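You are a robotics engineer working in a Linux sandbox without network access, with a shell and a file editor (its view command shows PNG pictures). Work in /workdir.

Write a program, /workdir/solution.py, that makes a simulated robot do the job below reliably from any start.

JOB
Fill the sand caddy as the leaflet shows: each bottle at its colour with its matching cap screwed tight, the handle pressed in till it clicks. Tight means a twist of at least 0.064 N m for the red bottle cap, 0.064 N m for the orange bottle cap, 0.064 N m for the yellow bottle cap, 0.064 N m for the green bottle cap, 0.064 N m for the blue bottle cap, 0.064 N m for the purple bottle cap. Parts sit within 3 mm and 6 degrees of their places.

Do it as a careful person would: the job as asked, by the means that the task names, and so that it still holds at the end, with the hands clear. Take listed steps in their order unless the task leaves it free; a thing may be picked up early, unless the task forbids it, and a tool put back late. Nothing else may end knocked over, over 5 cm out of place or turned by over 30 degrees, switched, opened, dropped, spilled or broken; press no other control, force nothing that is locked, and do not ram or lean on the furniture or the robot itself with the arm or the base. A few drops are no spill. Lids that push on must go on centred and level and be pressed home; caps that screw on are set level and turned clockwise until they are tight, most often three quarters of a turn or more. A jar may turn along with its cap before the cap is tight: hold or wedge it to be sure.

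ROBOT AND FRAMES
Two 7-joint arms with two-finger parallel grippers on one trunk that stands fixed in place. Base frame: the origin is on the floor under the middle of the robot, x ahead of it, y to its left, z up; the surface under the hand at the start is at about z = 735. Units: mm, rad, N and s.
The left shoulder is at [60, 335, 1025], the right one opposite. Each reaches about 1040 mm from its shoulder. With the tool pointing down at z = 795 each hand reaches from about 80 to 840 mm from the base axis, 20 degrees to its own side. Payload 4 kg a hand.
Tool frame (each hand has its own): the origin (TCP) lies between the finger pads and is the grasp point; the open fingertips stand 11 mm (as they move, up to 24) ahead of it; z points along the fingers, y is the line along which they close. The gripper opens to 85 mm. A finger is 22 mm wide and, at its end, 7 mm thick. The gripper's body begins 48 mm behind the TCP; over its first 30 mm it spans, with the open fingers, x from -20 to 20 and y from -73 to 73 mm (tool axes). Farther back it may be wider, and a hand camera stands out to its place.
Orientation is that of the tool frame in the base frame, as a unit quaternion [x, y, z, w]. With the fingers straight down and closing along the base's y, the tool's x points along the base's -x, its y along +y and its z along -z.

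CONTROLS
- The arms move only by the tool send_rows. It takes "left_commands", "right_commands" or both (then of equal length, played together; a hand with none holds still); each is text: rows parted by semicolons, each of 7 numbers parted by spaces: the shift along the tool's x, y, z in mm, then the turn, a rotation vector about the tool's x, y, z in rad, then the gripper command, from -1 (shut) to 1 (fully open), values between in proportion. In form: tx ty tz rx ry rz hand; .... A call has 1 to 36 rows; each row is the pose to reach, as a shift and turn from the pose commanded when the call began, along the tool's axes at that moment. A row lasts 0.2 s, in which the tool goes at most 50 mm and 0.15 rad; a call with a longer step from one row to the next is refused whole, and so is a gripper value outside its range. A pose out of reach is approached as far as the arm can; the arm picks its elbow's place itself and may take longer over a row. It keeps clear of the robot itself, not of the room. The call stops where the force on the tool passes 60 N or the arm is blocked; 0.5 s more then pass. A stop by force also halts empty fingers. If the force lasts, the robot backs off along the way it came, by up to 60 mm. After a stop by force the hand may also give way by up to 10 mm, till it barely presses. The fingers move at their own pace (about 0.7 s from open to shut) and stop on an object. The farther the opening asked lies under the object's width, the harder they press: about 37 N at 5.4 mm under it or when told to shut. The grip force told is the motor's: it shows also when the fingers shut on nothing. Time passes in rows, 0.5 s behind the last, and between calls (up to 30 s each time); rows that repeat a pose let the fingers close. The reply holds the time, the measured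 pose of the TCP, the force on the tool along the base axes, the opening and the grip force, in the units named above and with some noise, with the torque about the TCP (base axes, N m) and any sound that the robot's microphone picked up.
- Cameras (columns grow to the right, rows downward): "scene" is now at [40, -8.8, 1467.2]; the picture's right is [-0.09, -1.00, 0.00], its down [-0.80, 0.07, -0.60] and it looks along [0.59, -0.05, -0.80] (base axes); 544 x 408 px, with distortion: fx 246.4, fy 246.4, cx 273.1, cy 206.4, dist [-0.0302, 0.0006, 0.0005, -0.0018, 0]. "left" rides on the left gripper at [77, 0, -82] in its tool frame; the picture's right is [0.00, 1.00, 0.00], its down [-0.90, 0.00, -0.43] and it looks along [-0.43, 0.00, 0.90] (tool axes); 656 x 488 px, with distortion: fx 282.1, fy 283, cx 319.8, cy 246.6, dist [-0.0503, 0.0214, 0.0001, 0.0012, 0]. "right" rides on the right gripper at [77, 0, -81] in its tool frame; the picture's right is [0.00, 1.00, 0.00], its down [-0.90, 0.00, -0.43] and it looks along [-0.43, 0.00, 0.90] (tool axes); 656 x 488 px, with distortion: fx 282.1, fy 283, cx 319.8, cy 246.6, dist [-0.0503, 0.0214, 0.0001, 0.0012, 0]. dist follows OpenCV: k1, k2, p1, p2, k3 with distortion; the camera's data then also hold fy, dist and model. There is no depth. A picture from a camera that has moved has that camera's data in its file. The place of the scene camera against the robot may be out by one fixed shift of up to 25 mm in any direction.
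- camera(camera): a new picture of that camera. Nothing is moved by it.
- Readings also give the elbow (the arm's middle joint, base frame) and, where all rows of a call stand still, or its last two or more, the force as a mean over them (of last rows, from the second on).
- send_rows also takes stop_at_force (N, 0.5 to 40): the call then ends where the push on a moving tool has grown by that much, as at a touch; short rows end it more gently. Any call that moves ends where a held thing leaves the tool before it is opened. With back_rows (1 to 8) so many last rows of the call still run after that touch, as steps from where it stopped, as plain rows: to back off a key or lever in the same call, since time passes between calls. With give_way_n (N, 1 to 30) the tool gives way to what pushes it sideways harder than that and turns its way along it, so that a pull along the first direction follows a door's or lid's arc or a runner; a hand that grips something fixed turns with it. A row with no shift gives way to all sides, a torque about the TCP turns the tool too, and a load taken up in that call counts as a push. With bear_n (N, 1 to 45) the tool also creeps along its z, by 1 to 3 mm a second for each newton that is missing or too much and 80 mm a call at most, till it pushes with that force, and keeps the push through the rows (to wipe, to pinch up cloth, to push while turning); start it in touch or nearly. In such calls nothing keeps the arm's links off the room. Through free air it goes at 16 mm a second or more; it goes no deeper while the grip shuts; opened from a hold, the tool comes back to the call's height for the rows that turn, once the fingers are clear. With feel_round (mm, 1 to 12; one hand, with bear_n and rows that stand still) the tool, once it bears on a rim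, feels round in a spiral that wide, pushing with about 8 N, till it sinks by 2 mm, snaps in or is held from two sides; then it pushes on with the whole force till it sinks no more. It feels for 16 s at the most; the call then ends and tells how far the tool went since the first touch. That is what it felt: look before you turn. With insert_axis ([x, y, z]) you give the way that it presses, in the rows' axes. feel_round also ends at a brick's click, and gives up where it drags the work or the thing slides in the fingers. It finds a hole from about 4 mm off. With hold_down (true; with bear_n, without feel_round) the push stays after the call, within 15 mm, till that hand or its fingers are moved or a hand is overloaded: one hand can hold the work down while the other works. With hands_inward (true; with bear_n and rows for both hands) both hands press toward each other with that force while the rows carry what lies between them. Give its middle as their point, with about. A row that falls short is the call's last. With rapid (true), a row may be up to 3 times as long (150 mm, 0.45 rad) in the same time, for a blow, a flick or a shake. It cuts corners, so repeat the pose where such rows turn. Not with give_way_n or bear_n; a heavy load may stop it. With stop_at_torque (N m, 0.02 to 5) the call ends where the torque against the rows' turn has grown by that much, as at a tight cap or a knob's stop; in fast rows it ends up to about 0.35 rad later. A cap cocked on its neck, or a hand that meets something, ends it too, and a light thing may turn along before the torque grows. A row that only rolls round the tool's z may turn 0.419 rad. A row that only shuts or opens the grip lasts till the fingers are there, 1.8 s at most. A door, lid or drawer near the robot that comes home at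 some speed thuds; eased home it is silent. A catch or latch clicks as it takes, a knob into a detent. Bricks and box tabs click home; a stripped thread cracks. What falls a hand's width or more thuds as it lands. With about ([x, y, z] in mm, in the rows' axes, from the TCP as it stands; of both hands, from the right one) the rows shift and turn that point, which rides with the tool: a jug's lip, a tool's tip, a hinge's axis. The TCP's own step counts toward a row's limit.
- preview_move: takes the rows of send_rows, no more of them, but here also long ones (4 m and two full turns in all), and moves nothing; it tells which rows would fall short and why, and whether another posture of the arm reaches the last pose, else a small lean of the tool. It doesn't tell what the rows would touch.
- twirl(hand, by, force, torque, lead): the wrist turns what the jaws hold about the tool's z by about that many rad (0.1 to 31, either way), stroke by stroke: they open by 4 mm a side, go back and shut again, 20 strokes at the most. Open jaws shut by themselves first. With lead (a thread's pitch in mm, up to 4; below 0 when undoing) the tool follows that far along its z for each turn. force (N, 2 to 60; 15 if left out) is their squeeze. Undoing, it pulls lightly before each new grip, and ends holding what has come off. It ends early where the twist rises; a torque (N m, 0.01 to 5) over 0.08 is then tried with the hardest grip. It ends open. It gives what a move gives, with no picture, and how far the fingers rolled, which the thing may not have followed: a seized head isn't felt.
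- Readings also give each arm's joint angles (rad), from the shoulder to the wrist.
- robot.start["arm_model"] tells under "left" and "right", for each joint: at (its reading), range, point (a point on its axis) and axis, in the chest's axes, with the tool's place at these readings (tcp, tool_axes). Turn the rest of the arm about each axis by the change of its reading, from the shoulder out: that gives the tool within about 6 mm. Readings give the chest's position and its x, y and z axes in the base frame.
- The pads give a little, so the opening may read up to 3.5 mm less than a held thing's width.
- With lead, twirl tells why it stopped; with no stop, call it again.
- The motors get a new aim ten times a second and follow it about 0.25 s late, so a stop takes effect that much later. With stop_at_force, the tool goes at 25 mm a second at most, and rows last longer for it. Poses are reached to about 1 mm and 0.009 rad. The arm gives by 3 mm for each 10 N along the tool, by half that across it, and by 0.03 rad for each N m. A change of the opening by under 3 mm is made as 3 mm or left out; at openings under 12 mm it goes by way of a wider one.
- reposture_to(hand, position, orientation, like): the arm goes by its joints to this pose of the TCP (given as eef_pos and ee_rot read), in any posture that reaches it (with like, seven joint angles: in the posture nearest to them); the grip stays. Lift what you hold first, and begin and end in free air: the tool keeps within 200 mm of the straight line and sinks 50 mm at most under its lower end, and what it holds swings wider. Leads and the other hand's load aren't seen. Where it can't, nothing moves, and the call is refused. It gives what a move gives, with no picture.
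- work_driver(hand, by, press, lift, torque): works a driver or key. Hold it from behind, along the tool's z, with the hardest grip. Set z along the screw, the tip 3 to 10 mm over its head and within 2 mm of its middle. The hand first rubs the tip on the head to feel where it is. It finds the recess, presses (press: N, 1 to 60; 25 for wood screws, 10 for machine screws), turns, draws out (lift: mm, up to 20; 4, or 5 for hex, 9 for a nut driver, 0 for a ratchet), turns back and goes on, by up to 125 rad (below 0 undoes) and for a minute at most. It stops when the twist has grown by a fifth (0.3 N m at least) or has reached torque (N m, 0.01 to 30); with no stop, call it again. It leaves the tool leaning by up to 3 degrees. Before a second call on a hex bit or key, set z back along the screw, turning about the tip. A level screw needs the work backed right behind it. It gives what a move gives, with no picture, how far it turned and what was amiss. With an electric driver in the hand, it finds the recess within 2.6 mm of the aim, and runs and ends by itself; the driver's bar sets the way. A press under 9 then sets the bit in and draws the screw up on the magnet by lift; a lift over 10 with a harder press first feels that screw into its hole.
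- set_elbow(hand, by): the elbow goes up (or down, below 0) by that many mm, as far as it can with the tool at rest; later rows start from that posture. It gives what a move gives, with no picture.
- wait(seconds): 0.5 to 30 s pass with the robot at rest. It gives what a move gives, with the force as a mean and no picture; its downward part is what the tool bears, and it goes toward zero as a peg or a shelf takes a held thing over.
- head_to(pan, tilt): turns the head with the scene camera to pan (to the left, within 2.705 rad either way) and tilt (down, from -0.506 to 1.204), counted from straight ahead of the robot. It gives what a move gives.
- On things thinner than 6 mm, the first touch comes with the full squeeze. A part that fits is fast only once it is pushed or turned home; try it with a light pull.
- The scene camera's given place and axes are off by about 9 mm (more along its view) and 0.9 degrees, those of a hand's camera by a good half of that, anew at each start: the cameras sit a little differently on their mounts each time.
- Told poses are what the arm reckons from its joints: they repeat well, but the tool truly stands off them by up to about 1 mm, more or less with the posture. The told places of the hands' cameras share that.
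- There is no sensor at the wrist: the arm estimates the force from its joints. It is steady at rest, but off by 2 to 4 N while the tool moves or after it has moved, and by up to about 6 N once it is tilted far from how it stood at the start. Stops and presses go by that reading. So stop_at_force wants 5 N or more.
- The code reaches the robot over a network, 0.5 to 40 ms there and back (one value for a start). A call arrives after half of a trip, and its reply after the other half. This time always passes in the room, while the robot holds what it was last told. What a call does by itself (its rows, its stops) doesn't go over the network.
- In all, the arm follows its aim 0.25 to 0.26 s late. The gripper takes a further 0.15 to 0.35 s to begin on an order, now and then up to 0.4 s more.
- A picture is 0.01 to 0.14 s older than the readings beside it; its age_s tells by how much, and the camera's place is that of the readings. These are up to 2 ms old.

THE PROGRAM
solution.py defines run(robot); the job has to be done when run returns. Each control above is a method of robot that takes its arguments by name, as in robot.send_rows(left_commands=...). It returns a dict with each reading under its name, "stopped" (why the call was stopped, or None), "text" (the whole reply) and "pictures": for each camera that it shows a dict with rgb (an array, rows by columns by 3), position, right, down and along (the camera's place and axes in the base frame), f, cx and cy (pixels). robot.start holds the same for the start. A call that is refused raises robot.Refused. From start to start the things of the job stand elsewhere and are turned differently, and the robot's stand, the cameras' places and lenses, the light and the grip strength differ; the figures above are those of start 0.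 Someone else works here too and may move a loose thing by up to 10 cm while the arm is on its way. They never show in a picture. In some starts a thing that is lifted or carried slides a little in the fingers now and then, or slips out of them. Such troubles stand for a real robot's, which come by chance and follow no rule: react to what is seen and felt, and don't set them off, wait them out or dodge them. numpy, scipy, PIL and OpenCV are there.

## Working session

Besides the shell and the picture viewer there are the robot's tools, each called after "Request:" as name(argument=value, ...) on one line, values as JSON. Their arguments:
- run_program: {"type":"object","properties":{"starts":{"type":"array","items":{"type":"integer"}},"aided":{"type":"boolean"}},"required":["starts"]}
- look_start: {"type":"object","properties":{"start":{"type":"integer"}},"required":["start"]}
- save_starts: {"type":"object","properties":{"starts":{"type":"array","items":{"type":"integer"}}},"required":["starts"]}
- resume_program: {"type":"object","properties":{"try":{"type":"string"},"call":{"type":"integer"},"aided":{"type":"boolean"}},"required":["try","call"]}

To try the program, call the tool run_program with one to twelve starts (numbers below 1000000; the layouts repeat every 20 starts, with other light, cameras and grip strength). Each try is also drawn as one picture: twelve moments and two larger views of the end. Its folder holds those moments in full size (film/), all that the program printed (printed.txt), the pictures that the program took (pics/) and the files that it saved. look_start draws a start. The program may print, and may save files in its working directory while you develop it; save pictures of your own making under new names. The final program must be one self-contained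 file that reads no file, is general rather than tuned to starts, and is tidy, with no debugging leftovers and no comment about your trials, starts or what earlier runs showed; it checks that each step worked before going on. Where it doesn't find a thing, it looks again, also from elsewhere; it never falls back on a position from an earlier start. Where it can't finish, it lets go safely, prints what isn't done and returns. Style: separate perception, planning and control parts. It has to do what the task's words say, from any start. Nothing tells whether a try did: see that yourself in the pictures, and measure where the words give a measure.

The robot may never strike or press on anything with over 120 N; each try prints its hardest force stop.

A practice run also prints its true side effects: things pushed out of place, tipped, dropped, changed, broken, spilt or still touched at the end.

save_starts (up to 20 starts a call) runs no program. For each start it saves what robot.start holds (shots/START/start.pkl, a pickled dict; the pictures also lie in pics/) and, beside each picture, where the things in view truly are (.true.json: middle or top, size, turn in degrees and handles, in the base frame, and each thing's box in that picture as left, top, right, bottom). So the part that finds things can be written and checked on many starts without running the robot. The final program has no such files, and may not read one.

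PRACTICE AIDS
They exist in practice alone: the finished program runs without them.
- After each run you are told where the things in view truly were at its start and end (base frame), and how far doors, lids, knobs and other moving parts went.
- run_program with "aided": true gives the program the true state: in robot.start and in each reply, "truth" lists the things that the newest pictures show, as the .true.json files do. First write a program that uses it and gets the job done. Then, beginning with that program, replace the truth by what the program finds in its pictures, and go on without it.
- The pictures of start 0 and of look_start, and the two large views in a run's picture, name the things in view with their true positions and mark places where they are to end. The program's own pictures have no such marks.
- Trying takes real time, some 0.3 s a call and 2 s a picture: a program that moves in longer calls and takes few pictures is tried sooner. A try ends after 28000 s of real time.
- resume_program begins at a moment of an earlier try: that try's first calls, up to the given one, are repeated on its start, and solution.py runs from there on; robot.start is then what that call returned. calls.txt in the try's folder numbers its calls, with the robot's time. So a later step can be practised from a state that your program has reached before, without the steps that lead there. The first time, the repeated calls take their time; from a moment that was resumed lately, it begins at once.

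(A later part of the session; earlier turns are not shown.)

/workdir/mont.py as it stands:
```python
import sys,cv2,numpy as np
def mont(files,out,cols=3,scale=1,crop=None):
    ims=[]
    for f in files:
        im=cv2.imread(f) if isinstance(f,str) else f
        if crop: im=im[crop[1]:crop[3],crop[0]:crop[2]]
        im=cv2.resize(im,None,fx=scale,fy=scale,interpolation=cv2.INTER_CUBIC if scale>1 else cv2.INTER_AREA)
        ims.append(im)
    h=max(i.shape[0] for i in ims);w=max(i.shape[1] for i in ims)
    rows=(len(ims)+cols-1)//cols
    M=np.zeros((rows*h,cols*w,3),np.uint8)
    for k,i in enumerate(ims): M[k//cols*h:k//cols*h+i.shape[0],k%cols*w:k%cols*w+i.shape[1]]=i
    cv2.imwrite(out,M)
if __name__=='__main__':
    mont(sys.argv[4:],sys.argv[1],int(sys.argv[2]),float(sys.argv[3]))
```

```bash
cd /workdir; cat src/i_job.py
```

```text
class Job:
    """Fills the caddy part by part, looking before and after each step."""

    def __init__(self, robot):
        self.robot = robot
        self.scene = Scene()
        self.arms = [Arm(robot, "left"), Arm(robot, "right")]
        self.planner = Planner(self.scene, self.arms)
        bottles, caps = self.scene.bottles, self.scene.caps
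        self.order = bottles[:3] + caps[:3] + bottles[3:] + caps[3:] + self.scene.tools + [self.scene.handle]
        self.done = []

    # ---- moving about

    def travel(self, arm, target):
        if arm.aim[2, 3] > 890:
            arm.straighten(arm.aim)
        legs = self.planner.route(arm, target)
        if legs is None:
            raise Setback(f"no free way for the {arm.side} arm")
        up, across, down = legs
        for leg in (up[1:], across[1:], down[1:]):
            if leg:
                arm.go(leg)

    def park(self, arm):
        if np.linalg.norm(arm.aim - arm.home) > 5:
            self.travel(arm, arm.home)

    def look_from(self, arm, spot, radius, eyes):
        """Views of a disc round a spot, from those of the camera places that the arm can get near."""
        self.park(self.planner.partner(arm))
        if not arm.part:
            arm.opening = 85
        views = []
        for eye in eyes:
            tool = self.planner.viewpoint(arm, np.array(spot, float), radius, np.array(eye, float))
            if tool is not None:
                self.travel(arm, tool)
                views.append(arm.look())
        if not views:
            raise Setback("no place to look from")
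        return views

    # ---- finding things

    def overview(self, arm):
        views = []
        for spot, eye in (((620, 260), (480, 290)), ((620, 0), (450, 60)), ((780, 100), (560, 140))):
            views += self.look_from(arm, (spot[0], spot[1] * arm.sign, 760), 220, [(eye[0], eye[1] * arm.sign, 1150)])
        return views

    def calibrate(self, arm, views):
        """Find where the arm's camera truly sits, from four views of the caddy with the hand turned differently."""
        scene, shoulder = self.scene, arm.kinematics.shoulder
        arm.camera.balance(views)
        if not any(scene.find_large(scene.caddy, [view]) for view in views[1::-1]):
            raise Setback("the caddy is not to be seen")
        if scene.leaflet.frame is None:
            scene.find_large(scene.leaflet, views)
        way = (scene.caddy.frame[:3, 3] - shoulder) * (1, 1, 0)
        middle = scene.caddy.frame[:3, 3] * (1, 1, 0) - unit(way) * 0.6 * max(0, np.linalg.norm(way) - 640)
        close = []
        for swivel, x, y, z in ((2.1, -40, 40, 905), (0.7, -10, -50, 935), (-0.7, -50, -30, 905), (-2.1, 0, 40, 920)):
            tool = plumb_tool(middle + (x, y * arm.sign, z), np.arctan2(way[1], way[0]) + swivel * arm.sign)
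            while arm.kinematics.slack(tool) < 25:
                tool = pose(tool[:3, 3], rot(np.cross(unit(way), Z) * 0.03) @ tool[:3, :3])
            self.travel(arm, tool)
            close.append(arm.look())
        frames = [fit(scene.caddy.shape, scene.caddy.frame, [view], (20, 20, 0, 0, 0, 0.1), reaches=(18, 14, 10, 7, 5))
                  for view in close]
        for _ in range(3):
            frames = [calibrate(arm.camera, close, scene.caddy.shape, frames)] * len(close)
        if min(evidence(scene.caddy.shape, frames[0], [view])[0] for view in close) < 0.62:
            arm.camera.mount = arm.camera.nominal.copy()
            raise Setback(f"the {arm.side} camera's views of the caddy disagree")
        scene.move_caddy(pose((*frames[0][:2, 3], TABLE_Z), frames[0][:3, :3]))
        for view in views:
            view.free = None

    def get_bearings(self):
        """Calibrate both cameras and find the fixtures."""
        scene, views = self.scene, []

        def prepare(arm):
            seen = self.overview(arm)
            self.calibrate(arm, seen)
            views.extend(seen)

        for arm in self.arms:
            arm.straighten(arm.home)
        for arm in self.arms:
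            self.persist(f"get the bearings of the {arm.side} camera", functools.partial(prepare, arm), 3)
        for fixture in scene.fixtures:
            scene.find_large(fixture, views)

    def take_stock(self):
        """Find all parts before anything is moved."""
        scene = self.scene
        self.get_bearings()
        for board, parts in ((scene.parts_board, scene.parts[6:]), (scene.bottle_board, scene.bottles)):
            if board.frame is not None:
                self.persist(f"look over the {board.name}", functools.partial(self.survey, board.frame[:3, 3], parts), 2)
        for part in scene.parts:
            self.persist(f"find the {part.name}", functools.partial(self.locate, part), 2)

    def survey(self, spot, wanted, radius=130, floors=(TABLE_Z, TABLE_Z + BOARD)):
        """Look round a spot from several sides and bring the scene up to date; returns hints of lost parts."""
        spot = np.array([spot[0], spot[1], 770])
        arm = self.arms[int(spot[1] < 0)]
        away = np.arctan2(*(spot - arm.kinematics.shoulder)[1::-1])
        eyes = [spot + (out * np.cos(away + bearing), out * np.sin(away + bearing), up) * np.array(0.4 + radius / 220)
                for bearing, out, up in ((0, 40, 250), (1.3, 130, 225), (2.5, 150, 210), (-2.5, 150, 210), (-1.3, 130, 225))]
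        views = self.look_from(arm, spot, radius, eyes)
        self.scene.refit_fixtures(views)
        return self.scene.update(views, spot, wanted, floors)

    def locate(self, part):
        """Find a lost part: where it was last, then wherever something like it showed, then all over the table."""
        if part.frame is not None:
            return
        scene = self.scene
        boards = [scene.bottle_board, scene.parts_board][::1 if isinstance(part, Bottle) else -1]
        spots = [(thing.frame[:3, 3], 130) for thing in boards + [scene.caddy] if thing.frame is not None]
        spots += [((x, y), 150) for x in (400, 720) for y in (-440, -150, 150, 440)]
        if part.last_place is not None:
            spots = sorted(spots + [(part.last_place, 100)], key=lambda entry: np.linalg.norm(entry[0][:2] - part.last_place[:2]))
        floors = (TABLE_Z, TABLE_Z + BOARD, TABLE_Z + CADDY_TOP)
        for spot, radius in spots:
            wanted = [other for other in scene.parts if other.frame is None]
            hints = [place for other, place in self.survey(spot, wanted, radius, floors) if other is part]
            if part.frame is None and hints:
                self.survey(hints[0], wanted, 50, floors)
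            if part.frame is not None:
                return
        raise Setback(f"the {part.name} is not to be seen")

    def watch_caddy(self, arm, view):
        """Follow the caddy in a view; if it has been moved, find it again and break off the step."""
        if not self.scene.track_caddy(view, arm.load(view.tool)):
            spot = self.scene.caddy.frame[:3, 3]
            views = self.look_from(arm, spot, 180, [spot + (-90, side * 60, 370) for side in (-1, 1)])
            self.scene.find_large(self.scene.caddy, views)
            raise Setback("the caddy was not where it had been")

    # ---- handling

    def slide_caddy(self):
        """Draw the caddy to where both arms reach all of it from straight above."""
        plan = self.planner.sliding()
        if plan is None:
            return
        stance, width, goal = plan
        arm, caddy = stance.arm, self.scene.caddy
        relative = inverse(caddy.frame) @ stance.tool
        self.park(self.planner.partner(arm))
        arm.opening = stance.opening
        self.travel(arm, shift(z=STANDOFF) @ stance.tool)
        self.watch_caddy(arm, arm.look())
        arm.go([shift(z=STANDOFF / 2) @ caddy.frame @ relative])
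        try:
            if arm.feel(caddy.frame @ relative, 7) > 3:
                raise Setback("the fingers did not get a hold on the caddy")
            arm.grip(0)
            if arm.grips(width):
                arm.send(straight(arm.aim, goal @ relative, 10, 0.05), stop_at_force=20)
                moved = arm.measured() @ inverse(relative)
                self.scene.move_caddy(pose((*moved[:2, 3], TABLE_Z), rot(Z * heading(moved))))
        finally:
            arm.grip(stance.opening)
            arm.go([shift(z=STANDOFF) @ arm.aim])
        self.watch_caddy(arm, arm.look())

    def close_on(self, arm, part, hold, tool):
        """From the standoff, feel down to a part and grip it."""
        arm.go([tool @ shift(z=-STANDOFF + 15)])
        short = arm.feel(tool, 6)
        if short > 3.5:
            arm.go([arm.aim @ shift(z=short - STANDOFF)])
            raise Setback(f"the fingers met something on the way to the {part.name}")
        if arm.reading["stopped"]:
            arm.go([arm.aim @ shift(z=-1.5)])
            hold = hold._replace(tool=hold.tool @ shift(z=-short - 1.5))
        opening = arm.opening
        arm.grip(0)
        if not arm.grips(hold.width):
            arm.grip(opening)
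            arm.go([tool @ shift(z=-STANDOFF)])
            raise Setback(f"the fingers missed the {part.name}")
        arm.part, arm.hold = part, hold

    def pick(self, part):
        self.locate(part)
        plan = self.planner.picking(part)
        if plan is None:
            part.lose()
            raise Setback(f"no way to get at the {part.name}")
        stance, hold = plan
        arm, planned = stance.arm, part.frame
        self.park(self.planner.partner(arm))
        arm.opening = stance.opening
        self.travel(arm, stance.tool @ shift(z=-STANDOFF))
        try:
            if not self.scene.track(part, [arm.look()]):
                raise Setback(f"the {part.name} was not where it had been")
            tool = part.frame @ inverse(planned) @ stance.tool
            if np.linalg.norm(tool[:3, 3] - stance.tool[:3, 3]) > 5:
                return
            self.close_on(arm, part, hold, tool)
        except Setback:
            part.lose()
            raise
        self.scene.carried = part
        arm.send(straight(arm.aim, shift(z=30) @ arm.aim, 8))

    def watch_load(self, arm):
        """Take a picture and see how the held part sits between the fingers."""
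        view = arm.look()
        held, _ = self.scene.in_hand(arm.part, inverse(arm.hold.tool), view)
        arm.hold = arm.hold._replace(tool=inverse(held))
        return view

    def hand_over(self, giver, relay):
        part, taker = giver.part, relay.stance.arm
        self.park(taker)
        self.travel(giver, relay.frame @ giver.hold.tool)
        frame = self.watch_load(giver).tool @ inverse(giver.hold.tool)
        taker.opening = relay.stance.opening
        self.travel(taker, frame @ relay.hold.tool @ shift(z=-STANDOFF))
        frame = fit(part.shape, frame, [taker.look()], (1.5, 1.5, 1.5, 0.01, 0.01, 0.01), giver.body(giver.aim)[:1], (3, 2, 1.3, 1))
        self.close_on(taker, part, relay.hold, frame @ relay.hold.tool)
        giver.release(2 * round(giver.hold.width / 2 + 8))
        giver.go([giver.aim @ shift(z=-STANDOFF - 15)])
        self.park(giver)

    def let_go(self, arm, opening):
        """Open the hand and draw it back; the part is now where the hand had it."""
        part = arm.part
        part.move_to(arm.measured() @ inverse(arm.hold.tool))
        self.scene.carried = None
        arm.release(opening)
        arm.send(straight(arm.aim, arm.aim @ shift(z=-STANDOFF), 12))

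    def lay_down(self, arm):
        part = arm.part
        stance = self.planner.laying_down(arm, part, arm.hold)
        if stance is None:
            raise Setback(f"no room to lay the {part.name} down")
        self.travel(arm, shift(z=25) @ stance.tool)
        arm.feel(shift(z=-12) @ stance.tool, 6, 2)
        self.let_go(arm, stance.opening)
        part.lose()

    def place_of(self, part):
        """Where a part belongs; for a cap, that goes by its bottle's neck."""
        frame = self.scene.caddy.frame @ part.goal
        if isinstance(part, Cap):
            frame[:2, 3] = apply(part.bottle.frame, (0, 0, 70))[:2]
        return frame

    def line_up(self, arm, twin):
        """Look at the held part and its place; returns the tool's pose with the part at home."""
        part, view = arm.part, self.watch_load(arm)
        self.watch_caddy(arm, view)
        if isinstance(part, Cap):
            part.bottle.frame = fit(part.bottle.shape, part.bottle.frame, [view], (0.4, 0.4, 0, 0, 0, 0.02),
                                    self.scene.others(part.bottle) + arm.load(view.tool), (1.5, 1, 0.8))
        return self.place_of(part) @ twin @ arm.hold.tool

    def set_in(self, arm, stance):
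        """Carry the held part over its place, line it up by eye and lower it till it is seated."""
        part, scene = arm.part, self.scene
        twin = inverse(scene.caddy.frame @ part.goal) @ stance.tool @ inverse(arm.hold.tool)
        tallest = max([apply(other.frame, other.shape.corners)[:, 2].max() for other in scene.contents() + [scene.caddy]])
        low = part.depth + 7
        high = max(low + 15, tallest + 15 - self.place_of(part)[2, 3])
        self.park(self.planner.partner(arm))
        self.travel(arm, self.planner.rising(arm, stance.tool, stance.tool[2, 3] + high)[-1])
        home = self.line_up(arm, twin)
        arm.go(self.planner.rising(arm, shift(z=low) @ home, arm.aim[2, 3])[::-1])
        for _ in range(3):
            home = self.line_up(arm, twin)
            miss = np.linalg.norm((arm.measured() @ inverse(arm.hold.tool))[:2, 3] - self.place_of(part)[:2, 3])
            arm.go([shift(z=low - 3) @ home])
            if miss < 1.5:
                break
        arm.feel(shift(z=-5) @ home, 6, 2)
        if arm.measured()[2, 3] - home[2, 3] > 0.55 * part.depth:
            arm.go([shift(z=low + 10) @ home])
            raise Setback(f"the {part.name} caught on the rim")
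        self.let_go(arm, stance.opening)
        part.placed = True

    def inspect(self, arm, part, heights):
        """Look at a part in the caddy; returns its height over its place, starting from these guesses."""
        view = arm.look()
        self.watch_caddy(arm, view)
        place, scene = self.place_of(part), self.scene
        twin = min(part.twins, key=lambda twin: np.linalg.norm(place @ twin - part.frame))
        frames = [fit(part.shape, shift(z=height) @ place @ twin, [view], (0.5, 0.5, 3, 0.02, 0.02, 0.03), scene.others(part),
                      (2.5, 1.5, 1, 0.8), place) for height in heights]
        rating, frame = max(((scene.rate(part, frame, [view])[0], frame) for frame in frames), key=lambda entry: entry[0])
        if rating < 0.25:
            part.lose()
            raise Setback(f"the {part.name} is not in its place")
        part.move_to(frame)
        return frame[2, 3] - place[2, 3]

    def reach_for(self, part, hold):
        """Bring the handier arm to the standoff over a part that is in the caddy."""
        stances = [self.planner.placing(arm, part, hold) for arm in self.arms]
        stance = min(filter(None, stances), default=None,
                     key=lambda stance: stance.cost + np.linalg.norm(stance.arm.aim[:3, 3] - stance.tool[:3, 3]) / 200)
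        if stance is None:
            raise Setback(f"no way to get at the {part.name}")
        arm = stance.arm
        self.park(self.planner.partner(arm))
        if np.linalg.norm(arm.aim[:3, 3] + (0, 0, -STANDOFF) - stance.tool[:3, 3]) > 15 or lean_of(arm.aim) > 0.1:
            arm.opening = stance.opening
            self.travel(arm, shift(z=STANDOFF) @ stance.tool)
        return arm

    def screw_on(self, cap):
        hold, travel = cap.holds[0], Cap.TIGHT - Cap.SET_ON
        arm = self.reach_for(cap, hold)
        height = self.inspect(arm, cap, (0, travel / 2, travel))
        tool = plumb_tool(self.place_of(cap)[:3, 3] + (0, 0, hold.tool[2, 3] + np.clip(height, travel, 0)), heading(arm.aim))
        arm.opening = 42
        arm.go([shift(z=25) @ tool])
        if arm.feel(tool, 6) > 3:
            arm.go([shift(z=STANDOFF) @ tool])
            raise Setback(f"the fingers met something on the way to the {cap.name}")
        rolled, tight = arm.twirl(20, force=10, lead=3, torque=0.09)
        arm.go([arm.aim @ shift(z=-STANDOFF)])
        height = self.inspect(arm, cap, (0, travel / 2, travel))
        if not tight or height > travel + 2:
            raise Setback(f"the {cap.name} is not tight yet")

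    def press_home(self, handle):
        """Push the handle down with shut fingers; it is home if it clicks or ends low enough."""
        arm = self.reach_for(handle, handle.holds[0])
        self.inspect(arm, handle, (0, 5, 10))
        home = plumb_tool(apply(self.place_of(handle), (0, 0, handle.shape.corners[:, 2].max() + tip_reach(0))), heading(arm.aim))
        arm.grip(0)
        arm.go([shift(z=16) @ home])
        arm.sounds.clear()
        arm.feel(shift(z=-14) @ home, 40, 1.2)
        seated = "snap" in "".join(arm.sounds) or arm.measured()[2, 3] - home[2, 3] < 2.2
        arm.send(straight(arm.aim, shift(z=40) @ home, 10))
        arm.grip(60)
        self.inspect(arm, handle, (0,))
        if not seated:
            raise Setback("the handle has not clicked home")

    # ---- the whole job

    def holder(self):
        return next((arm for arm in self.arms if arm.part), None)

    def install(self, part):
        """Take a part from wherever it is now to being finished in its place."""
        for _ in range(8):
            arm = self.holder()
            if arm:
                _, step = self.planner.carrying_on(arm, part, arm.hold)
                if isinstance(step, Stance):
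                    self.set_in(arm, step)
                    if not isinstance(part, Cap) and part is not self.scene.handle:
                        self.inspect(arm, part, (0,))
                elif isinstance(step, Relay):
                    self.hand_over(arm, step)
                else:
                    self.lay_down(arm)
            elif not part.placed:
                if not self.planner.caddy_in_reach(self.scene.caddy.frame):
                    self.slide_caddy()
                self.pick(part)
            else:
                if isinstance(part, Cap):
                    self.screw_on(part)
                elif part is self.scene.handle:
                    self.press_home(part)
                return
        raise Setback(f"the {part.name} has been taken up too often")

    def recover(self):
        """After a setback: note a part that has left a hand, and get that hand clear."""
        for arm in self.arms:
            if arm.part and not arm.grips(arm.hold.width):
                part, opening = arm.part, arm.hold.width + 12
                arm.release(opening)
                if not self.holder():
                    part.lose(arm.measured()[:3, 3])
                    self.scene.carried = None
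                arm.send(straight(arm.aim, self.planner.rising(arm, arm.aim, arm.aim[2, 3] + 50)[-1], 15))

    def persist(self, aim, step, tries):
        """Do a step, trying it again after each setback."""
        for _ in range(tries):
            try:
                return step()
            except (Setback, self.robot.Refused) as setback:
                print(f"Trying to {aim}: {setback}.")
                self.recover()
        raise Setback(f"could not {aim}")

    def withdraw(self):
        """Lay down what is still held, and take both hands out of the way."""
        if self.holder():
            self.persist("lay down what is held", lambda: self.holder() and self.lay_down(self.holder()), 2)
        for arm in sorted(self.arms, key=lambda arm: arm.aim[2, 3]):
            self.persist(f"park the {arm.side} arm", functools.partial(self.park, arm), 2)

    def run(self):
        try:
            try:
                self.take_stock()
                for part in self.order:
                    self.persist(f"put in the {part.name}", functools.partial(self.install, part), 10)
                    self.done.append(part)
            finally:
                self.withdraw()
        except Setback as setback:
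            print(f"Gave up: {setback}.")
        missing = [part.name for part in self.order if part not in self.done]
        print(f"Not done: {', '.join(missing)}." if missing else "The caddy is filled.")


def run(robot):
    Job(robot).run()
```

```bash
cd /workdir; cat hook.py dv.py dev2.py ed.py
```

```text
# ---------------- development hook (not part of the final program)
import pickle as _pk, time as _time, sys as _sys, os as _os, traceback as _tb, resource as _res
np.set_printoptions(precision=1, suppress=True, linewidth=200)
_CFG = {}
if _os.path.exists('/workdir/cfg.py'): exec(open('/workdir/cfg.py').read(), _CFG)
_S = dict(call=0, t=0.0, truth={}, job=None, depth=0, stack=[])
_LOG = open('log.txt', 'w'); _print = print
def _p(*a): _print('[%4d %6.1f]' % (_S['call'], _S['t']) + ' ' * len(_S['stack']), *a, flush=True, file=_LOG)
def print(*a):
    _p('!!', *a); _print('[%d]' % _S['call'], str(a[0])[-_CFG.get('WIDTH', 130):], *a[1:])
def _dump(name, obj):
    with open(name, 'ab') as f: _pk.dump(obj, f)
def _things(s): return [s.caddy] + s.fixtures + s.parts
def _tname(t):
    return {'caddy': 'sand caddy', 'funnel': 'white sand funnel', 'spoon': 'pink sand spoon', 'brush': 'teal sand brush', 'handle': 'carrying handle'}.get(
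        t.name, t.name.replace(' bottle', ' sand bottle').replace(' cap', ' bottle cap'))
def _state():
    j = _S['job']; s = j.scene
    return dict(call=_S['call'], t=_S['t'], things={t.name: dict(frame=t.frame, placed=t.placed, last_place=t.last_place, votes=getattr(t, 'votes', None), **{k: getattr(t, k) for k in ('tight',) if hasattr(t, k)}) for t in _things(s)},
                carried=s.carried and s.carried.name, done=[p.name for p in j.done],
                arms={a.side: dict(aim=a.aim, opening=a.opening, part=a.part and a.part.name, hold=a.hold and tuple(a.hold), mount=a.camera.mount, gains=a.camera.gains) for a in j.arms})
def _restore(j, st):
    s = j.scene; by = {t.name: t for t in _things(s)}
    for n, d in st['things'].items(): by[n].__dict__.update(d)
    s.carried = by.get(st['carried']); j.done = [by[n] for n in st['done']]
    for a in j.arms:
        d = st['arms'][a.side]; a.aim, a.opening, a.part, a.hold = d['aim'], d['opening'], by.get(d['part']), d['hold'] and Hold(*d['hold'])
        a.camera.mount, a.camera.gains = d['mount'], d['gains']
def _err(t):
    T = _S['truth'].get(_tname(t))
    if t.frame is None: return 'LOST' + ('' if T is None else ' true %s' % np.array(T['centre']))
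    c = apply(t.frame, t.shape.centre)
    s = '%s up%.2f h%.0f' % (c, t.frame[2, 2], np.degrees(heading(t.frame)))
    return s if T is None else s + ' err%s tilt%.1f' % (c - T['centre'], T['tilt'])
class _Proxy:
    def __init__(self, robot): self._r = robot; self.start = robot.start; self.Refused = robot.Refused
    def __getattr__(self, name):
        def call(**k):
            _S['call'] += 1
            try: r = getattr(self._r, name)(**k)
            except self._r.Refused as e:
                _p('REFUSED', name, e); raise
            _S['t'] = r.get('time_s', _S['t'])
            if r.get('truth'):
                _S['truth'].update({t['name']: t for t in r['truth']})
            snd = {q: v for q, v in r.items() if 'sound' in q or 'heard' in q}
            if r.get('stopped') or snd: _p('  ~', name, (r.get('stopped') or '').split(';')[0].replace('the force on the tool changed by as much as was asked', 'touch'), snd or '')
            _dump('calls.pkl', dict(call=_S['call'], name=name, args=k, stack=list(_S['stack']), reply={q: v for q, v in r.items() if q != 'pictures'}))
            return r
        return call
_look = Arm.look
def _look2(self):
    pic = self.robot.camera(camera=self.side)['pictures'][self.side]
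    class R:
        def camera(_, camera): return {'pictures': {camera: pic}}
    r, self.robot = self.robot, R()
    try: v = _look(self)
    finally: self.robot = r
    v.call = _S['call']
    _dump('views.pkl', dict(call=_S['call'], side=self.side, tp=self.read('eef_pos'), w=self.read('width'), pic={q: x for q, x in pic.items() if q != 'rgb'}, stack=list(_S['stack']), state=_state(), truth=dict(_S['truth'])))
    return v
Arm.look = _look2
def _fmt(x):
    if isinstance(x, Thing): return x.name
    if isinstance(x, Arm): return x.side
    if isinstance(x, Stance): return '<%s %s lean%.0f o%d c%.1f>' % (x.arm.side, x.tool[:3, 3], np.degrees(lean_of(x.tool)), x.opening, x.cost)
    if isinstance(x, Relay): return '<relay %s %s>' % (x.frame[:3, 3], _fmt(x.stance))
    if isinstance(x, Hold): return '<hold %s lean%.0f w%.0f>' % (x.tool[:3, 3], np.degrees(lean_of(x.tool)), x.width)
    if isinstance(x, View): return 'view%s' % getattr(x, 'call', '')
    if isinstance(x, np.ndarray): return str(x[:3, 3]) if x.shape == (4, 4) else str(x)
    if isinstance(x, (float, np.floating)): return '%.2f' % x
    if isinstance(x, (list, tuple)): return '(' + ' '.join(map(_fmt, x[:6])) + ')'
    return str(x)[:40]
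def _trace(cls, name, before=True, after=None):
    if not hasattr(cls, name): return
    f = getattr(cls, name)
    def g(self, *a, **k):
        if name == 'install': _dump('states.pkl', _state())
        if before: _p(name, *map(_fmt, a))
        _S['stack'].append(name); c0 = _time.process_time()
        try: r = f(self, *a, **k)
        finally: _S['stack'].pop()
        if after:
            s = after(self, r, *a)
            if s: _p(name, '->', s, *(['cpu%.1f' % (_time.process_time() - c0)] if _time.process_time() - c0 > 1 else []))
        return r
    setattr(cls, name, g)
def _stock(j, r, *a): return '\n' + '\n'.join('      %-14s %s' % (t.name, _err(t)) for t in _things(j.scene))
_trace(Job, 'take_stock', True, _stock)
_trace(Job, 'calibrate', False, lambda j, r, arm, *a: '%s %s %s caddy %s' % (arm.side, (inverse(arm.camera.nominal) @ arm.camera.mount)[:3, 3], np.degrees(rotvec(inverse(arm.camera.nominal) @ arm.camera.mount)), _err(j.scene.caddy)))
for _n in ('install', 'slide_caddy', 'pick', 'hand_over', 'lay_down', 'set_in', 'screw_on', 'press_home', 'withdraw', 'close_on', 'unscrew', 'review'): _trace(Job, _n)
_trace(Job, 'survey', False, lambda j, r, spot, *a: '%s hints %s' % (np.array(spot), _fmt(r)))
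_trace(Job, 'inspect', False, lambda j, r, arm, part, *a: '%s %s %s' % (part.name, _fmt(r), _err(part)))
_trace(Job, 'line_up', False, lambda j, r, arm, *a: '%s home %s caddy %s' % (arm.part.name, _fmt(r), _err(j.scene.caddy)))
_trace(Job, 'let_go', False, lambda j, r, *a: None)
_trace(Scene, 'track', False, lambda s, r, t, views, *a: len(views) == 1 and '%s %s %s' % (t.name, r, _err(t)))
_trace(Scene, 'find_large', False, lambda s, r, t, *a: '%s %s %s' % (t.name, r, _err(t)))
_trace(Scene, 'in_hand', False, lambda s, r, t, held, *a: '%s rating %.2f moved %s turned %s' % (t.name, r[1], apply(r[0], t.shape.centre) - apply(held, t.shape.centre), np.degrees(rotvec(r[0] @ inverse(held)))))
_trace(Arm, 'feel', False, lambda a, r, *x: 'short %.1f f %s' % (r, np.array(a.read('ft_force'))))
_trace(Arm, 'grip', False, lambda a, r, o: o < 1 and 'width %.1f force %.1f' % (a.read('width'), a.read('finger_force')))
_trace(Arm, 'twirl', False, lambda a, r, *x: _fmt(r))
_trace(Planner, 'picking', False, lambda p, r, *a: _fmt(r))
def run(robot):
    rs = _CFG.get('RESUME'); first = robot.start
    if rs and robot.start.get('time_s', 0) > 0:
        first = _pk.load(open('/workdir/runs/%s/start.pkl' % rs[0], 'rb'))
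    else: rs = None
    _pk.dump({k: v for k, v in first.items() if k != 'pictures'}, open('start.pkl', 'wb'))
    px = _Proxy(robot); px.start = first
    _S['truth'].update({t['name']: t for t in robot.start.get('truth') or []})
    job = _S['job'] = Job(px)
    if rs:
        f = open('/workdir/runs/%s/states.pkl' % rs[0], 'rb')
        while True:
            st = _pk.load(f)
            if st['call'] == rs[1]: break
        _restore(job, st); _S['call'] = rs[1]; job.take_stock = lambda: None
        for a in job.arms:
            a.reading = robot.start if a.side + '_eef_pos' in robot.start else px.wait(seconds=0.5)
        job.order = [p for p in job.order if p not in job.done]
    if _CFG.get('ONLY') is not None: job.order = [p for p in job.order if p.name in _CFG['ONLY']]
    try:
        if 'main' in _CFG: _CFG['main'](job, globals())
        else: job.run()
    except Exception:
        _print(_tb.format_exc()[-900:]); _p(_tb.format_exc())
    _dump('states.pkl', _state())
    _p('END cpu %.0f mem %d MB' % (_time.process_time(), _res.getrusage(0).ru_maxrss / 1024))
exec(open('/workdir/dev2.py').read())
def loadall(path):
    out=[]
    with open(path,'rb') as f:
        while True:
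            try: out.append(pickle.load(f))
            except EOFError: return out
def rdir(r): return glob.glob('/workdir/runs/%s*'%r)[0] if not os.path.isdir('/workdir/runs/'+r) else '/workdir/runs/'+r
def calls(r): return loadall(rdir(r)+'/calls.pkl')
def vlog(r):
    import json
    L=loadall(rdir(r)+'/views.pkl'); F=sorted((f for f in glob.glob(rdir(r)+'/pics/*.json') if 'true' not in f and 'scene' not in f),key=lambda f:int(os.path.basename(f).split('_')[0]))
    k=0
    for d in L:
        for i in range(k,len(F)):
            if np.abs(np.array(json.load(open(F[i]))['position'])-d['pic']['position']).max()<0.06 and not os.path.basename(F[i]).startswith('000'): d['file']=F[i][:-4]+'png'; k=i+1; break
    return {d['call']:d for d in L}
def getview(r,d,arm_state=None):
    cam=Camera(); a=(arm_state or d['state'])['arms'][d['side']]; cam.mount=a['mount']; cam.gains=a['gains']
    p=dict(d['pic']); p['rgb']=cv2.imread(d['file'])[...,::-1].copy()
    v=View(p,cam,d['tp'],d['w']); v.call=d['call']; v.side=d['side']; return v
class FakeRobot:
    class Refused(Exception): pass
def mkjob(r,st=None):
    R=FakeRobot(); R.start=pickle.load(open(rdir(r)+'/start.pkl','rb')); j=Job(R)
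    if st:
        s=j.scene; by={t.name:t for t in [s.caddy]+s.fixtures+s.parts}
        for n,d in st['things'].items(): by[n].__dict__.update(d)
        s.carried=by.get(st['carried']); j.done=[by[n] for n in st['done']]
        for a in j.arms:
            d=st['arms'][a.side]; a.aim,a.opening,a.part,a.hold=d['aim'],d['opening'],by.get(d['part']),d['hold'] and Hold(*d['hold'])
            a.camera.mount,a.camera.gains=d['mount'],d['gains']
        j.by=by
    return j
def showcalls(r,a,b,side):
    for c in calls(r):
        if a<=c['call']<=b:
            q=c['reply']; 
            if side+'_eef_pos' not in q: print(c['call'],c['name']); continue
            R=Rotation.from_quat(q[side+'_ee_rot']).as_matrix()
            n=max([len(v.split(';')) for k,v in c['args'].items() if 'commands' in k]+[0])
            print(c['call'],'%.1f'%q['time_s'],c['name'],[k[0] for k in c['args'] if 'commands' in k],n,np.array(q[side+'_eef_pos']),'lean%.0f'%np.degrees(np.arccos(-R[2,2])),'f',np.array(q[side+'_ft_force']),'q',np.array(q[side+'_joint angles']),'w',q[side+'_width'],(q['stopped'] or '')[:60])
def overlay(v,items,scale=1.5):
    im=cv2.resize(v.rgb[...,::-1],None,fx=scale,fy=scale,interpolation=cv2.INTER_CUBIC)
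    for sh,F in items:
        P=apply(F,sh.outline(apply(inverse(F),v.eye))[0])
        if len(P)==0: continue
        P=P[v.shows(P)]
        for q in (v.project(P)+0.5)*scale-0.5: cv2.circle(im,tuple(np.clip(q*8,-1e5,1e5).astype(int)),6,(255,255,0),-1,cv2.LINE_AA,3)
    cv2.putText(im,str(v.call),(5,20),0,0.6,(0,0,255),2)
    return im
import glob,os,pickle,time
for f in sorted(glob.glob('/workdir/src/[a-y]_*.py')): exec(compile(open(f).read(),f,'exec'))
from dev0 import load
from mont import mont
np.set_printoptions(precision=2,suppress=True,linewidth=200)
RUNS=[os.path.basename(r) for r in sorted(glob.glob('/workdir/runs/009*')+glob.glob('/workdir/runs/010*'))]
TR=pickle.load(open('/workdir/TR.pkl','rb'))
def views(run,cams=None):
    cams=cams or {h:Camera() for h in('left','right')}; out=[]
    for p in load(run):
        if p['cam']=='scene': continue
        v=View(p,cams[p['cam']],p['tp'],p['w']); v.tag=p['tag'][4:]; v.side=p['cam']; out.append(v)
    for h in cams:
        vs=[v for v in out if v.side==h]
        if vs: cams[h].balance(vs[:6])
    return cams,out
def tpose(t): return pose([*t['centre'][:2],t['foot_top_z'][0]],rot(Z*np.radians(t['yaw'])))
def crop(v,items,centre,half,size=400,hand=False):
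    c=v.project(np.array(centre,float)); r=half*v.lens[0]/np.linalg.norm(v.eye-centre); s=size/(2*r)
    im=cv2.warpAffine(v.rgb[...,::-1],np.array([[s,0,size/2-s*c[0]],[0,s,size/2-s*c[1]]]),(size,size),flags=cv2.INTER_CUBIC)
    for sh,F in items:
        P=apply(F,sh.outline(apply(inverse(F),v.eye))[0])
        if len(P)==0: continue
        if not hand: P=P[v.shows(P)]
        for q in (v.project(P)-c)*s+size/2: cv2.circle(im,tuple(np.clip(q*8,-1e5,1e5).astype(int)),7,(255,255,0),-1,cv2.LINE_AA,3)
    return im
MO=pickle.load(open('/workdir/MO.pkl','rb'))
def truth(run):
    T=TR[run]; return T if isinstance(T,dict) else {t['name']:t for t in T}
def cviews(run):
    cams,vs=views(run)
    for h in cams: cams[h].mount=MO[run][h]
    return cams,vs
def rect(V,z,x0,x1,y0,y1,s=1.0,mode='median'):
    xs=np.arange(x0,x1,s); ys=np.arange(y1,y0,-s)
    P=np.stack([*np.meshgrid(xs,ys),np.full((len(ys),len(xs)),z)],-1)
    A=[]
    for v in V:
        uv=v.project(P); im=sample(v.smooth(),uv); ok=sample(v.open_area(),uv,cv2.INTER_NEAREST)>0
        im[~ok]=np.nan; A.append(im)
    import warnings; warnings.simplefilter('ignore')
    im=np.nan_to_num(np.nanmedian(A,0) if mode=='median' else np.nanmean(A,0))
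    im=np.clip(im*1.2,0,255).astype(np.uint8)[...,::-1].copy()
    for x in range(int(np.ceil(x0/20))*20,int(x1),20):
        cv2.line(im,(int((x-x0)/s),0),(int((x-x0)/s),8),(0,0,0)); cv2.putText(im,str(x),(int((x-x0)/s)-12,20),0,0.35,(0,0,0))
    for y in range(int(np.ceil(y0/20))*20,int(y1),20):
        cv2.line(im,(0,int((y1-y)/s)),(8,int((y1-y)/s)),(0,0,0)); cv2.putText(im,str(y),(9,int((y1-y)/s)+4),0,0.35,(0,0,0))
    return im
def tune(make,p,insts,steps,spread=(3,3,0,0,0,0.05),rounds=3):
    """insts: list of [frame, views, screens]"""
    p=dict(p)
    def sc(p):
        sh=make(**p); a=b=0
        for F,V,S in insts:
            for v in V:
                m=EdgeMatch(v,sh,F,1.5,S); a+=(m.spans*m.contrast*np.exp(-(m.misses/1.0)**2)).sum(); b+=m.spans.sum()
        return a/b
    for r in range(rounds):
        sh=make(**p)
        for I in insts: I[0]=fit(sh,I[0],I[1],spread,I[2])
        best=sc(p)
        for k,st in steps.items():
            st=st/(1+r)
            for sg in(1,-1):
                moved=False
                for _ in range(8):
                    q=dict(p); q[k]+=sg*st; s=sc(q)
                    if s<=best: break
                    p,best,moved=q,s,True
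                if moved: break
        print(round(best,3),{k:round(v,2) for k,v in p.items()})
    return p
def sub(path,*pairs):
    p='/workdir/'+path; s=open(p).read()
    for a,b in zip(pairs[::2],pairs[1::2]):
        assert s.count(a)==1,(path,s.count(a),a[:70])
        s=s.replace(a,b)
    open(p,'w').write(s)
```

```bash
cd /workdir; cp -r src bak/src_014; grep -n '!!' runs/014_start41/log.txt | head -50; sed -n 1,60p runs/014_start41/log.txt | cut -c1-200
```

```text
49:[  95  261.9] !! Trying to put in the red bottle: the caddy was not where it had been.
59:[ 109  287.1] !! Trying to put in the red bottle: the caddy was not where it had been.
73:[ 126  316.1] !! Trying to put in the orange bottle: the caddy was not where it had been.
80:[ 135  335.6] !! Trying to put in the orange bottle: the caddy was not where it had been.
87:[ 144  354.2] !! Trying to put in the orange bottle: the caddy was not where it had been.
97:[ 157  379.7] !! Trying to put in the orange bottle: the caddy was not where it had been.
113:[ 178  413.4] !! Trying to put in the yellow bottle: the caddy was not where it had been.
161:[ 228  589.4] !! Trying to put in the yellow cap: the yellow cap was not where it had been.
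197:[ 279  718.4] !! Trying to put in the green bottle: the green bottle caught on the rim.
275:[ 377  920.7] !! Trying to put in the blue cap: the blue cap caught on the rim.
284:[ 384  926.0] !! Trying to put in the blue cap: the blue cap caught on the rim.
293:[ 391  931.3] !! Trying to put in the blue cap: the blue cap caught on the rim.
302:[ 398  936.5] !! Trying to put in the blue cap: the blue cap caught on the rim.
311:[ 405  941.7] !! Trying to put in the blue cap: the blue cap caught on the rim.
320:[ 412  948.6] !! Trying to put in the blue cap: the blue cap caught on the rim.
329:[ 419  953.9] !! Trying to put in the blue cap: the blue cap caught on the rim.
338:[ 426  959.2] !! Trying to put in the blue cap: the blue cap caught on the rim.
349:[ 435  965.6] !! Trying to put in the blue cap: the blue cap caught on the rim.
358:[ 442  971.4] !! Trying to put in the blue cap: the blue cap caught on the rim.
361:[ 442  971.4]  !! Trying to lay down what is held: no room to lay the blue cap down.
363:[ 442  971.4]  !! Trying to lay down what is held: no room to lay the blue cap down.
364:[ 442  971.4] !! Gave up: could not lay down what is held.
365:[ 442  971.4] !! Not done: blue cap, purple cap, brush, spoon, funnel, handle.
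[   0    0.0] take_stock
[   9   26.5]   find_large -> caddy True [715.  -55.3 749. ] up1.00 h81 err[-0.  -7.3 -0. ] tilt0.0
[   9   26.5]   find_large -> leaflet False LOST cpu1.4
[  19   50.8]  calibrate -> left [-0.3  0.2 -1.9] [-0.1  0.8  0.5] caddy [715.7 -49.8 749. ] up1.00 h81 err[ 0.7 -1.8  0. ] tilt0.0 cpu4.1
[  28   72.7]   find_large -> caddy True [708.4 -53.1 749. ] up1.00 h82 err[-6.6 -5.1 -0. ] tilt0.0
[  28   72.7]   find_large -> leaflet True [ 956.5 -116.5  874.3] up1.00 h11 cpu1.6
[  38   97.0]  calibrate -> right [ 5.7 -1.   2.1] [-0.8 -0.2  0.4] caddy [714.8 -47.8 749. ] up1.00 h81 err[-0.2  0.2  0. ] tilt0.0 cpu4.3
[  38   97.0]  find_large -> leaflet True [ 965.9 -117.2  874.3] up1.00 h11 cpu2.7
[  38   97.0]  find_large -> parts board True [ 694.5 -319.9  752. ] up1.00 h-0 cpu2.5
[  38   97.0]  find_large -> bottle board True [695.  164.4 739.5] up1.00 h-0 cpu1.2
[  51  133.2]  survey -> [ 694.5 -319.9  735. ] hints () cpu28.9
[  65  197.2]  survey -> [694.8 164.2 735. ] hints () cpu11.7
[  65  197.2] take_stock -> 
      caddy          [714.8 -47.8 749. ] up1.00 h81 err[-0.2  0.2  0. ] tilt0.0
      leaflet        [ 963.7 -117.8  874.3] up1.00 h10
      parts board    [ 695.3 -317.5  752. ] up1.00 h-1
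      bottle board   [696.3 163.8 739.5] up1.00 h-1
      red bottle     [803.4 204.7 779.8] up1.00 h84 err[ 0.4 -1.3 -2.2] tilt0.0
      orange bottle  [605.1 175.4 779.6] up1.00 h17 err[ 1.1 -0.6 -2.4] tilt0.0
      yellow bottle  [696.3 206.  779.3] up1.00 h0 err[ 1.3 -1.  -2.7] tilt0.0
      green bottle   [750.6 101.  780. ] up1.00 h-3 err[ 0.6 -1.  -2. ] tilt0.0
      blue bottle    [622.2 238.3 779.3] up1.00 h59 err[ 1.2 -0.7 -2.7] tilt0.0
      purple bottle  [695.8 122.1 779.6] up1.00 h-0 err[ 0.8 -0.9 -2.4] tilt0.0
      red cap        [ 614.5 -319.5  752.2] up1.00 h0 err[-0.5  0.5 -0.8] tilt0.0
      orange cap     [ 683.6 -398.7  752. ] up1.00 h-0 err[-0.4  0.3 -1. ] tilt0.0
      yellow cap     [ 680.7 -253.4  752.2] up1.00 h0 err[-0.3  0.6 -0.8] tilt0.0
      green cap      [ 600.3 -253.4  752.4] up1.00 h0 err[-0.7  0.6 -0.6] tilt0.0
      blue cap       [ 614.5 -385.6  752.1] up-1.00 h-180 err[-0.5  0.4 -0.9] tilt0.0
      purple cap     [ 680.7 -319.6  752. ] up1.00 h0 err[-0.3  0.4 -1. ] tilt0.0
      brush          [ 770.1 -339.5  799. ] up1.00 h-0 err[0.1 0.5 0. ] tilt0.0
      spoon          [ 770.1 -299.3  797.1] up1.00 h89 err[0.1 0.7 0.1] tilt0.0
      funnel         [ 745.  -249.3  776.2] up1.00 h-0 err[0.  0.7 0.2] tilt0.0
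      handle         [ 740.  -387.5  753.1] up-0.00 h1 cpu57.5
[  65  197.2] install red bottle
[  65  197.2]  slide_caddy
[  71  217.5]   feel -> short 0.3 f [0.8 0.6 1.2]
[  72  218.7]   grip -> width 30.4 force 31.1
[  76  229.2]  pick red bottle
[  76  229.2]   picking -> (<left [800.6 205.  803.8] lean10 o52 c0.4> <hold [ 2.8  0.  61.8] lean10 w34>)
[  80  237.4]   track -> red bottle True [803.9 205.1 779.6] up1.00 h84 err[ 0.9 -0.9 -2.4] tilt0.0
[  80  237.4]   close_on left red bottle <hold [ 2.8  0.  61.8] lean10 w34> [801.2 205.4 803.6]
[  82  241.1]    feel -> short 0.8 f [ 1.1 -0.8  2.1]
[  83  242.9]    grip -> width 34.1 force 30.8
[  84  244.2]  set_in left <left [450.4 -85.4 803.8] lean10 o52 c0.3>
[  88  251.7]    in_hand -> red bottle rating 0.77 moved [ 0.2  0.5 -0.3] turned [ 0.2  0.5 -0. ]
[  88  251.7]   line_up -> red bottle home [450.6 -86.4 803.5] caddy [515.2 -30.7 749. ] up1.00 h81 err[ 0.2 -2.7 -0. ] tilt0.0
[  90  252.9]    in_hand -> red bottle rating 0.78 moved [ 0.2 -0.  -0.4] turned [ 0.1 -0.1 -0. ]
[  95  261.9]    find_large -> caddy True [515.  -29.4 749. ] up1.00 h80 err[ 0.  -1.4 -0. ] tilt0.0 cpu2.0
[  95  261.9] !! Trying to put in the red bottle: the caddy was not where it had been.
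[  95  261.9] install red bottle
[  95  261.9]  set_in left <left [450.  -84.8 803.1] lean10 o52 c0.3>
[  98  270.6]    in_hand -> red bottle rating 0.75 moved [ 0.1  0.1 -0.3] turned [ 0.  -0.1 -0. ]
[  98  270.6]   line_up -> red bottle home [451.3 -86.7 802.8] caddy [516.1 -31.1 749. ] up1.00 h81 err[ 1.1 -3.1 -0. ] tilt0.0
[ 100  271.9]    in_hand -> red bottle rating 0.77 moved [ 0.1 -0.1 -0.2] turned [-0. -0. -0.]
[ 100  271.9]   line_up -> red bottle home [449.9 -87.  802.5] caddy [514.9 -31.4 749. ] up1.00 h81 err[-0.1 -3.4 -0. ] tilt0.0
[ 102  276.8]      ~ send_rows stopped in row 15 (left hand): touch 
[ 102  276.8]   feel -> short 3.2 f [ 1.5 -1.4  2.6]
[ 109  287.1]   find_large -> caddy True [514.8 -29.7 749. ] up1.00 h81 err[-0.2 -1.7 -0. ] tilt0.0 cpu1.1
[ 109  287.1] !! Trying to put in the red bottle: the caddy was not where it had been.
[ 109  287.1] install red bottle
```

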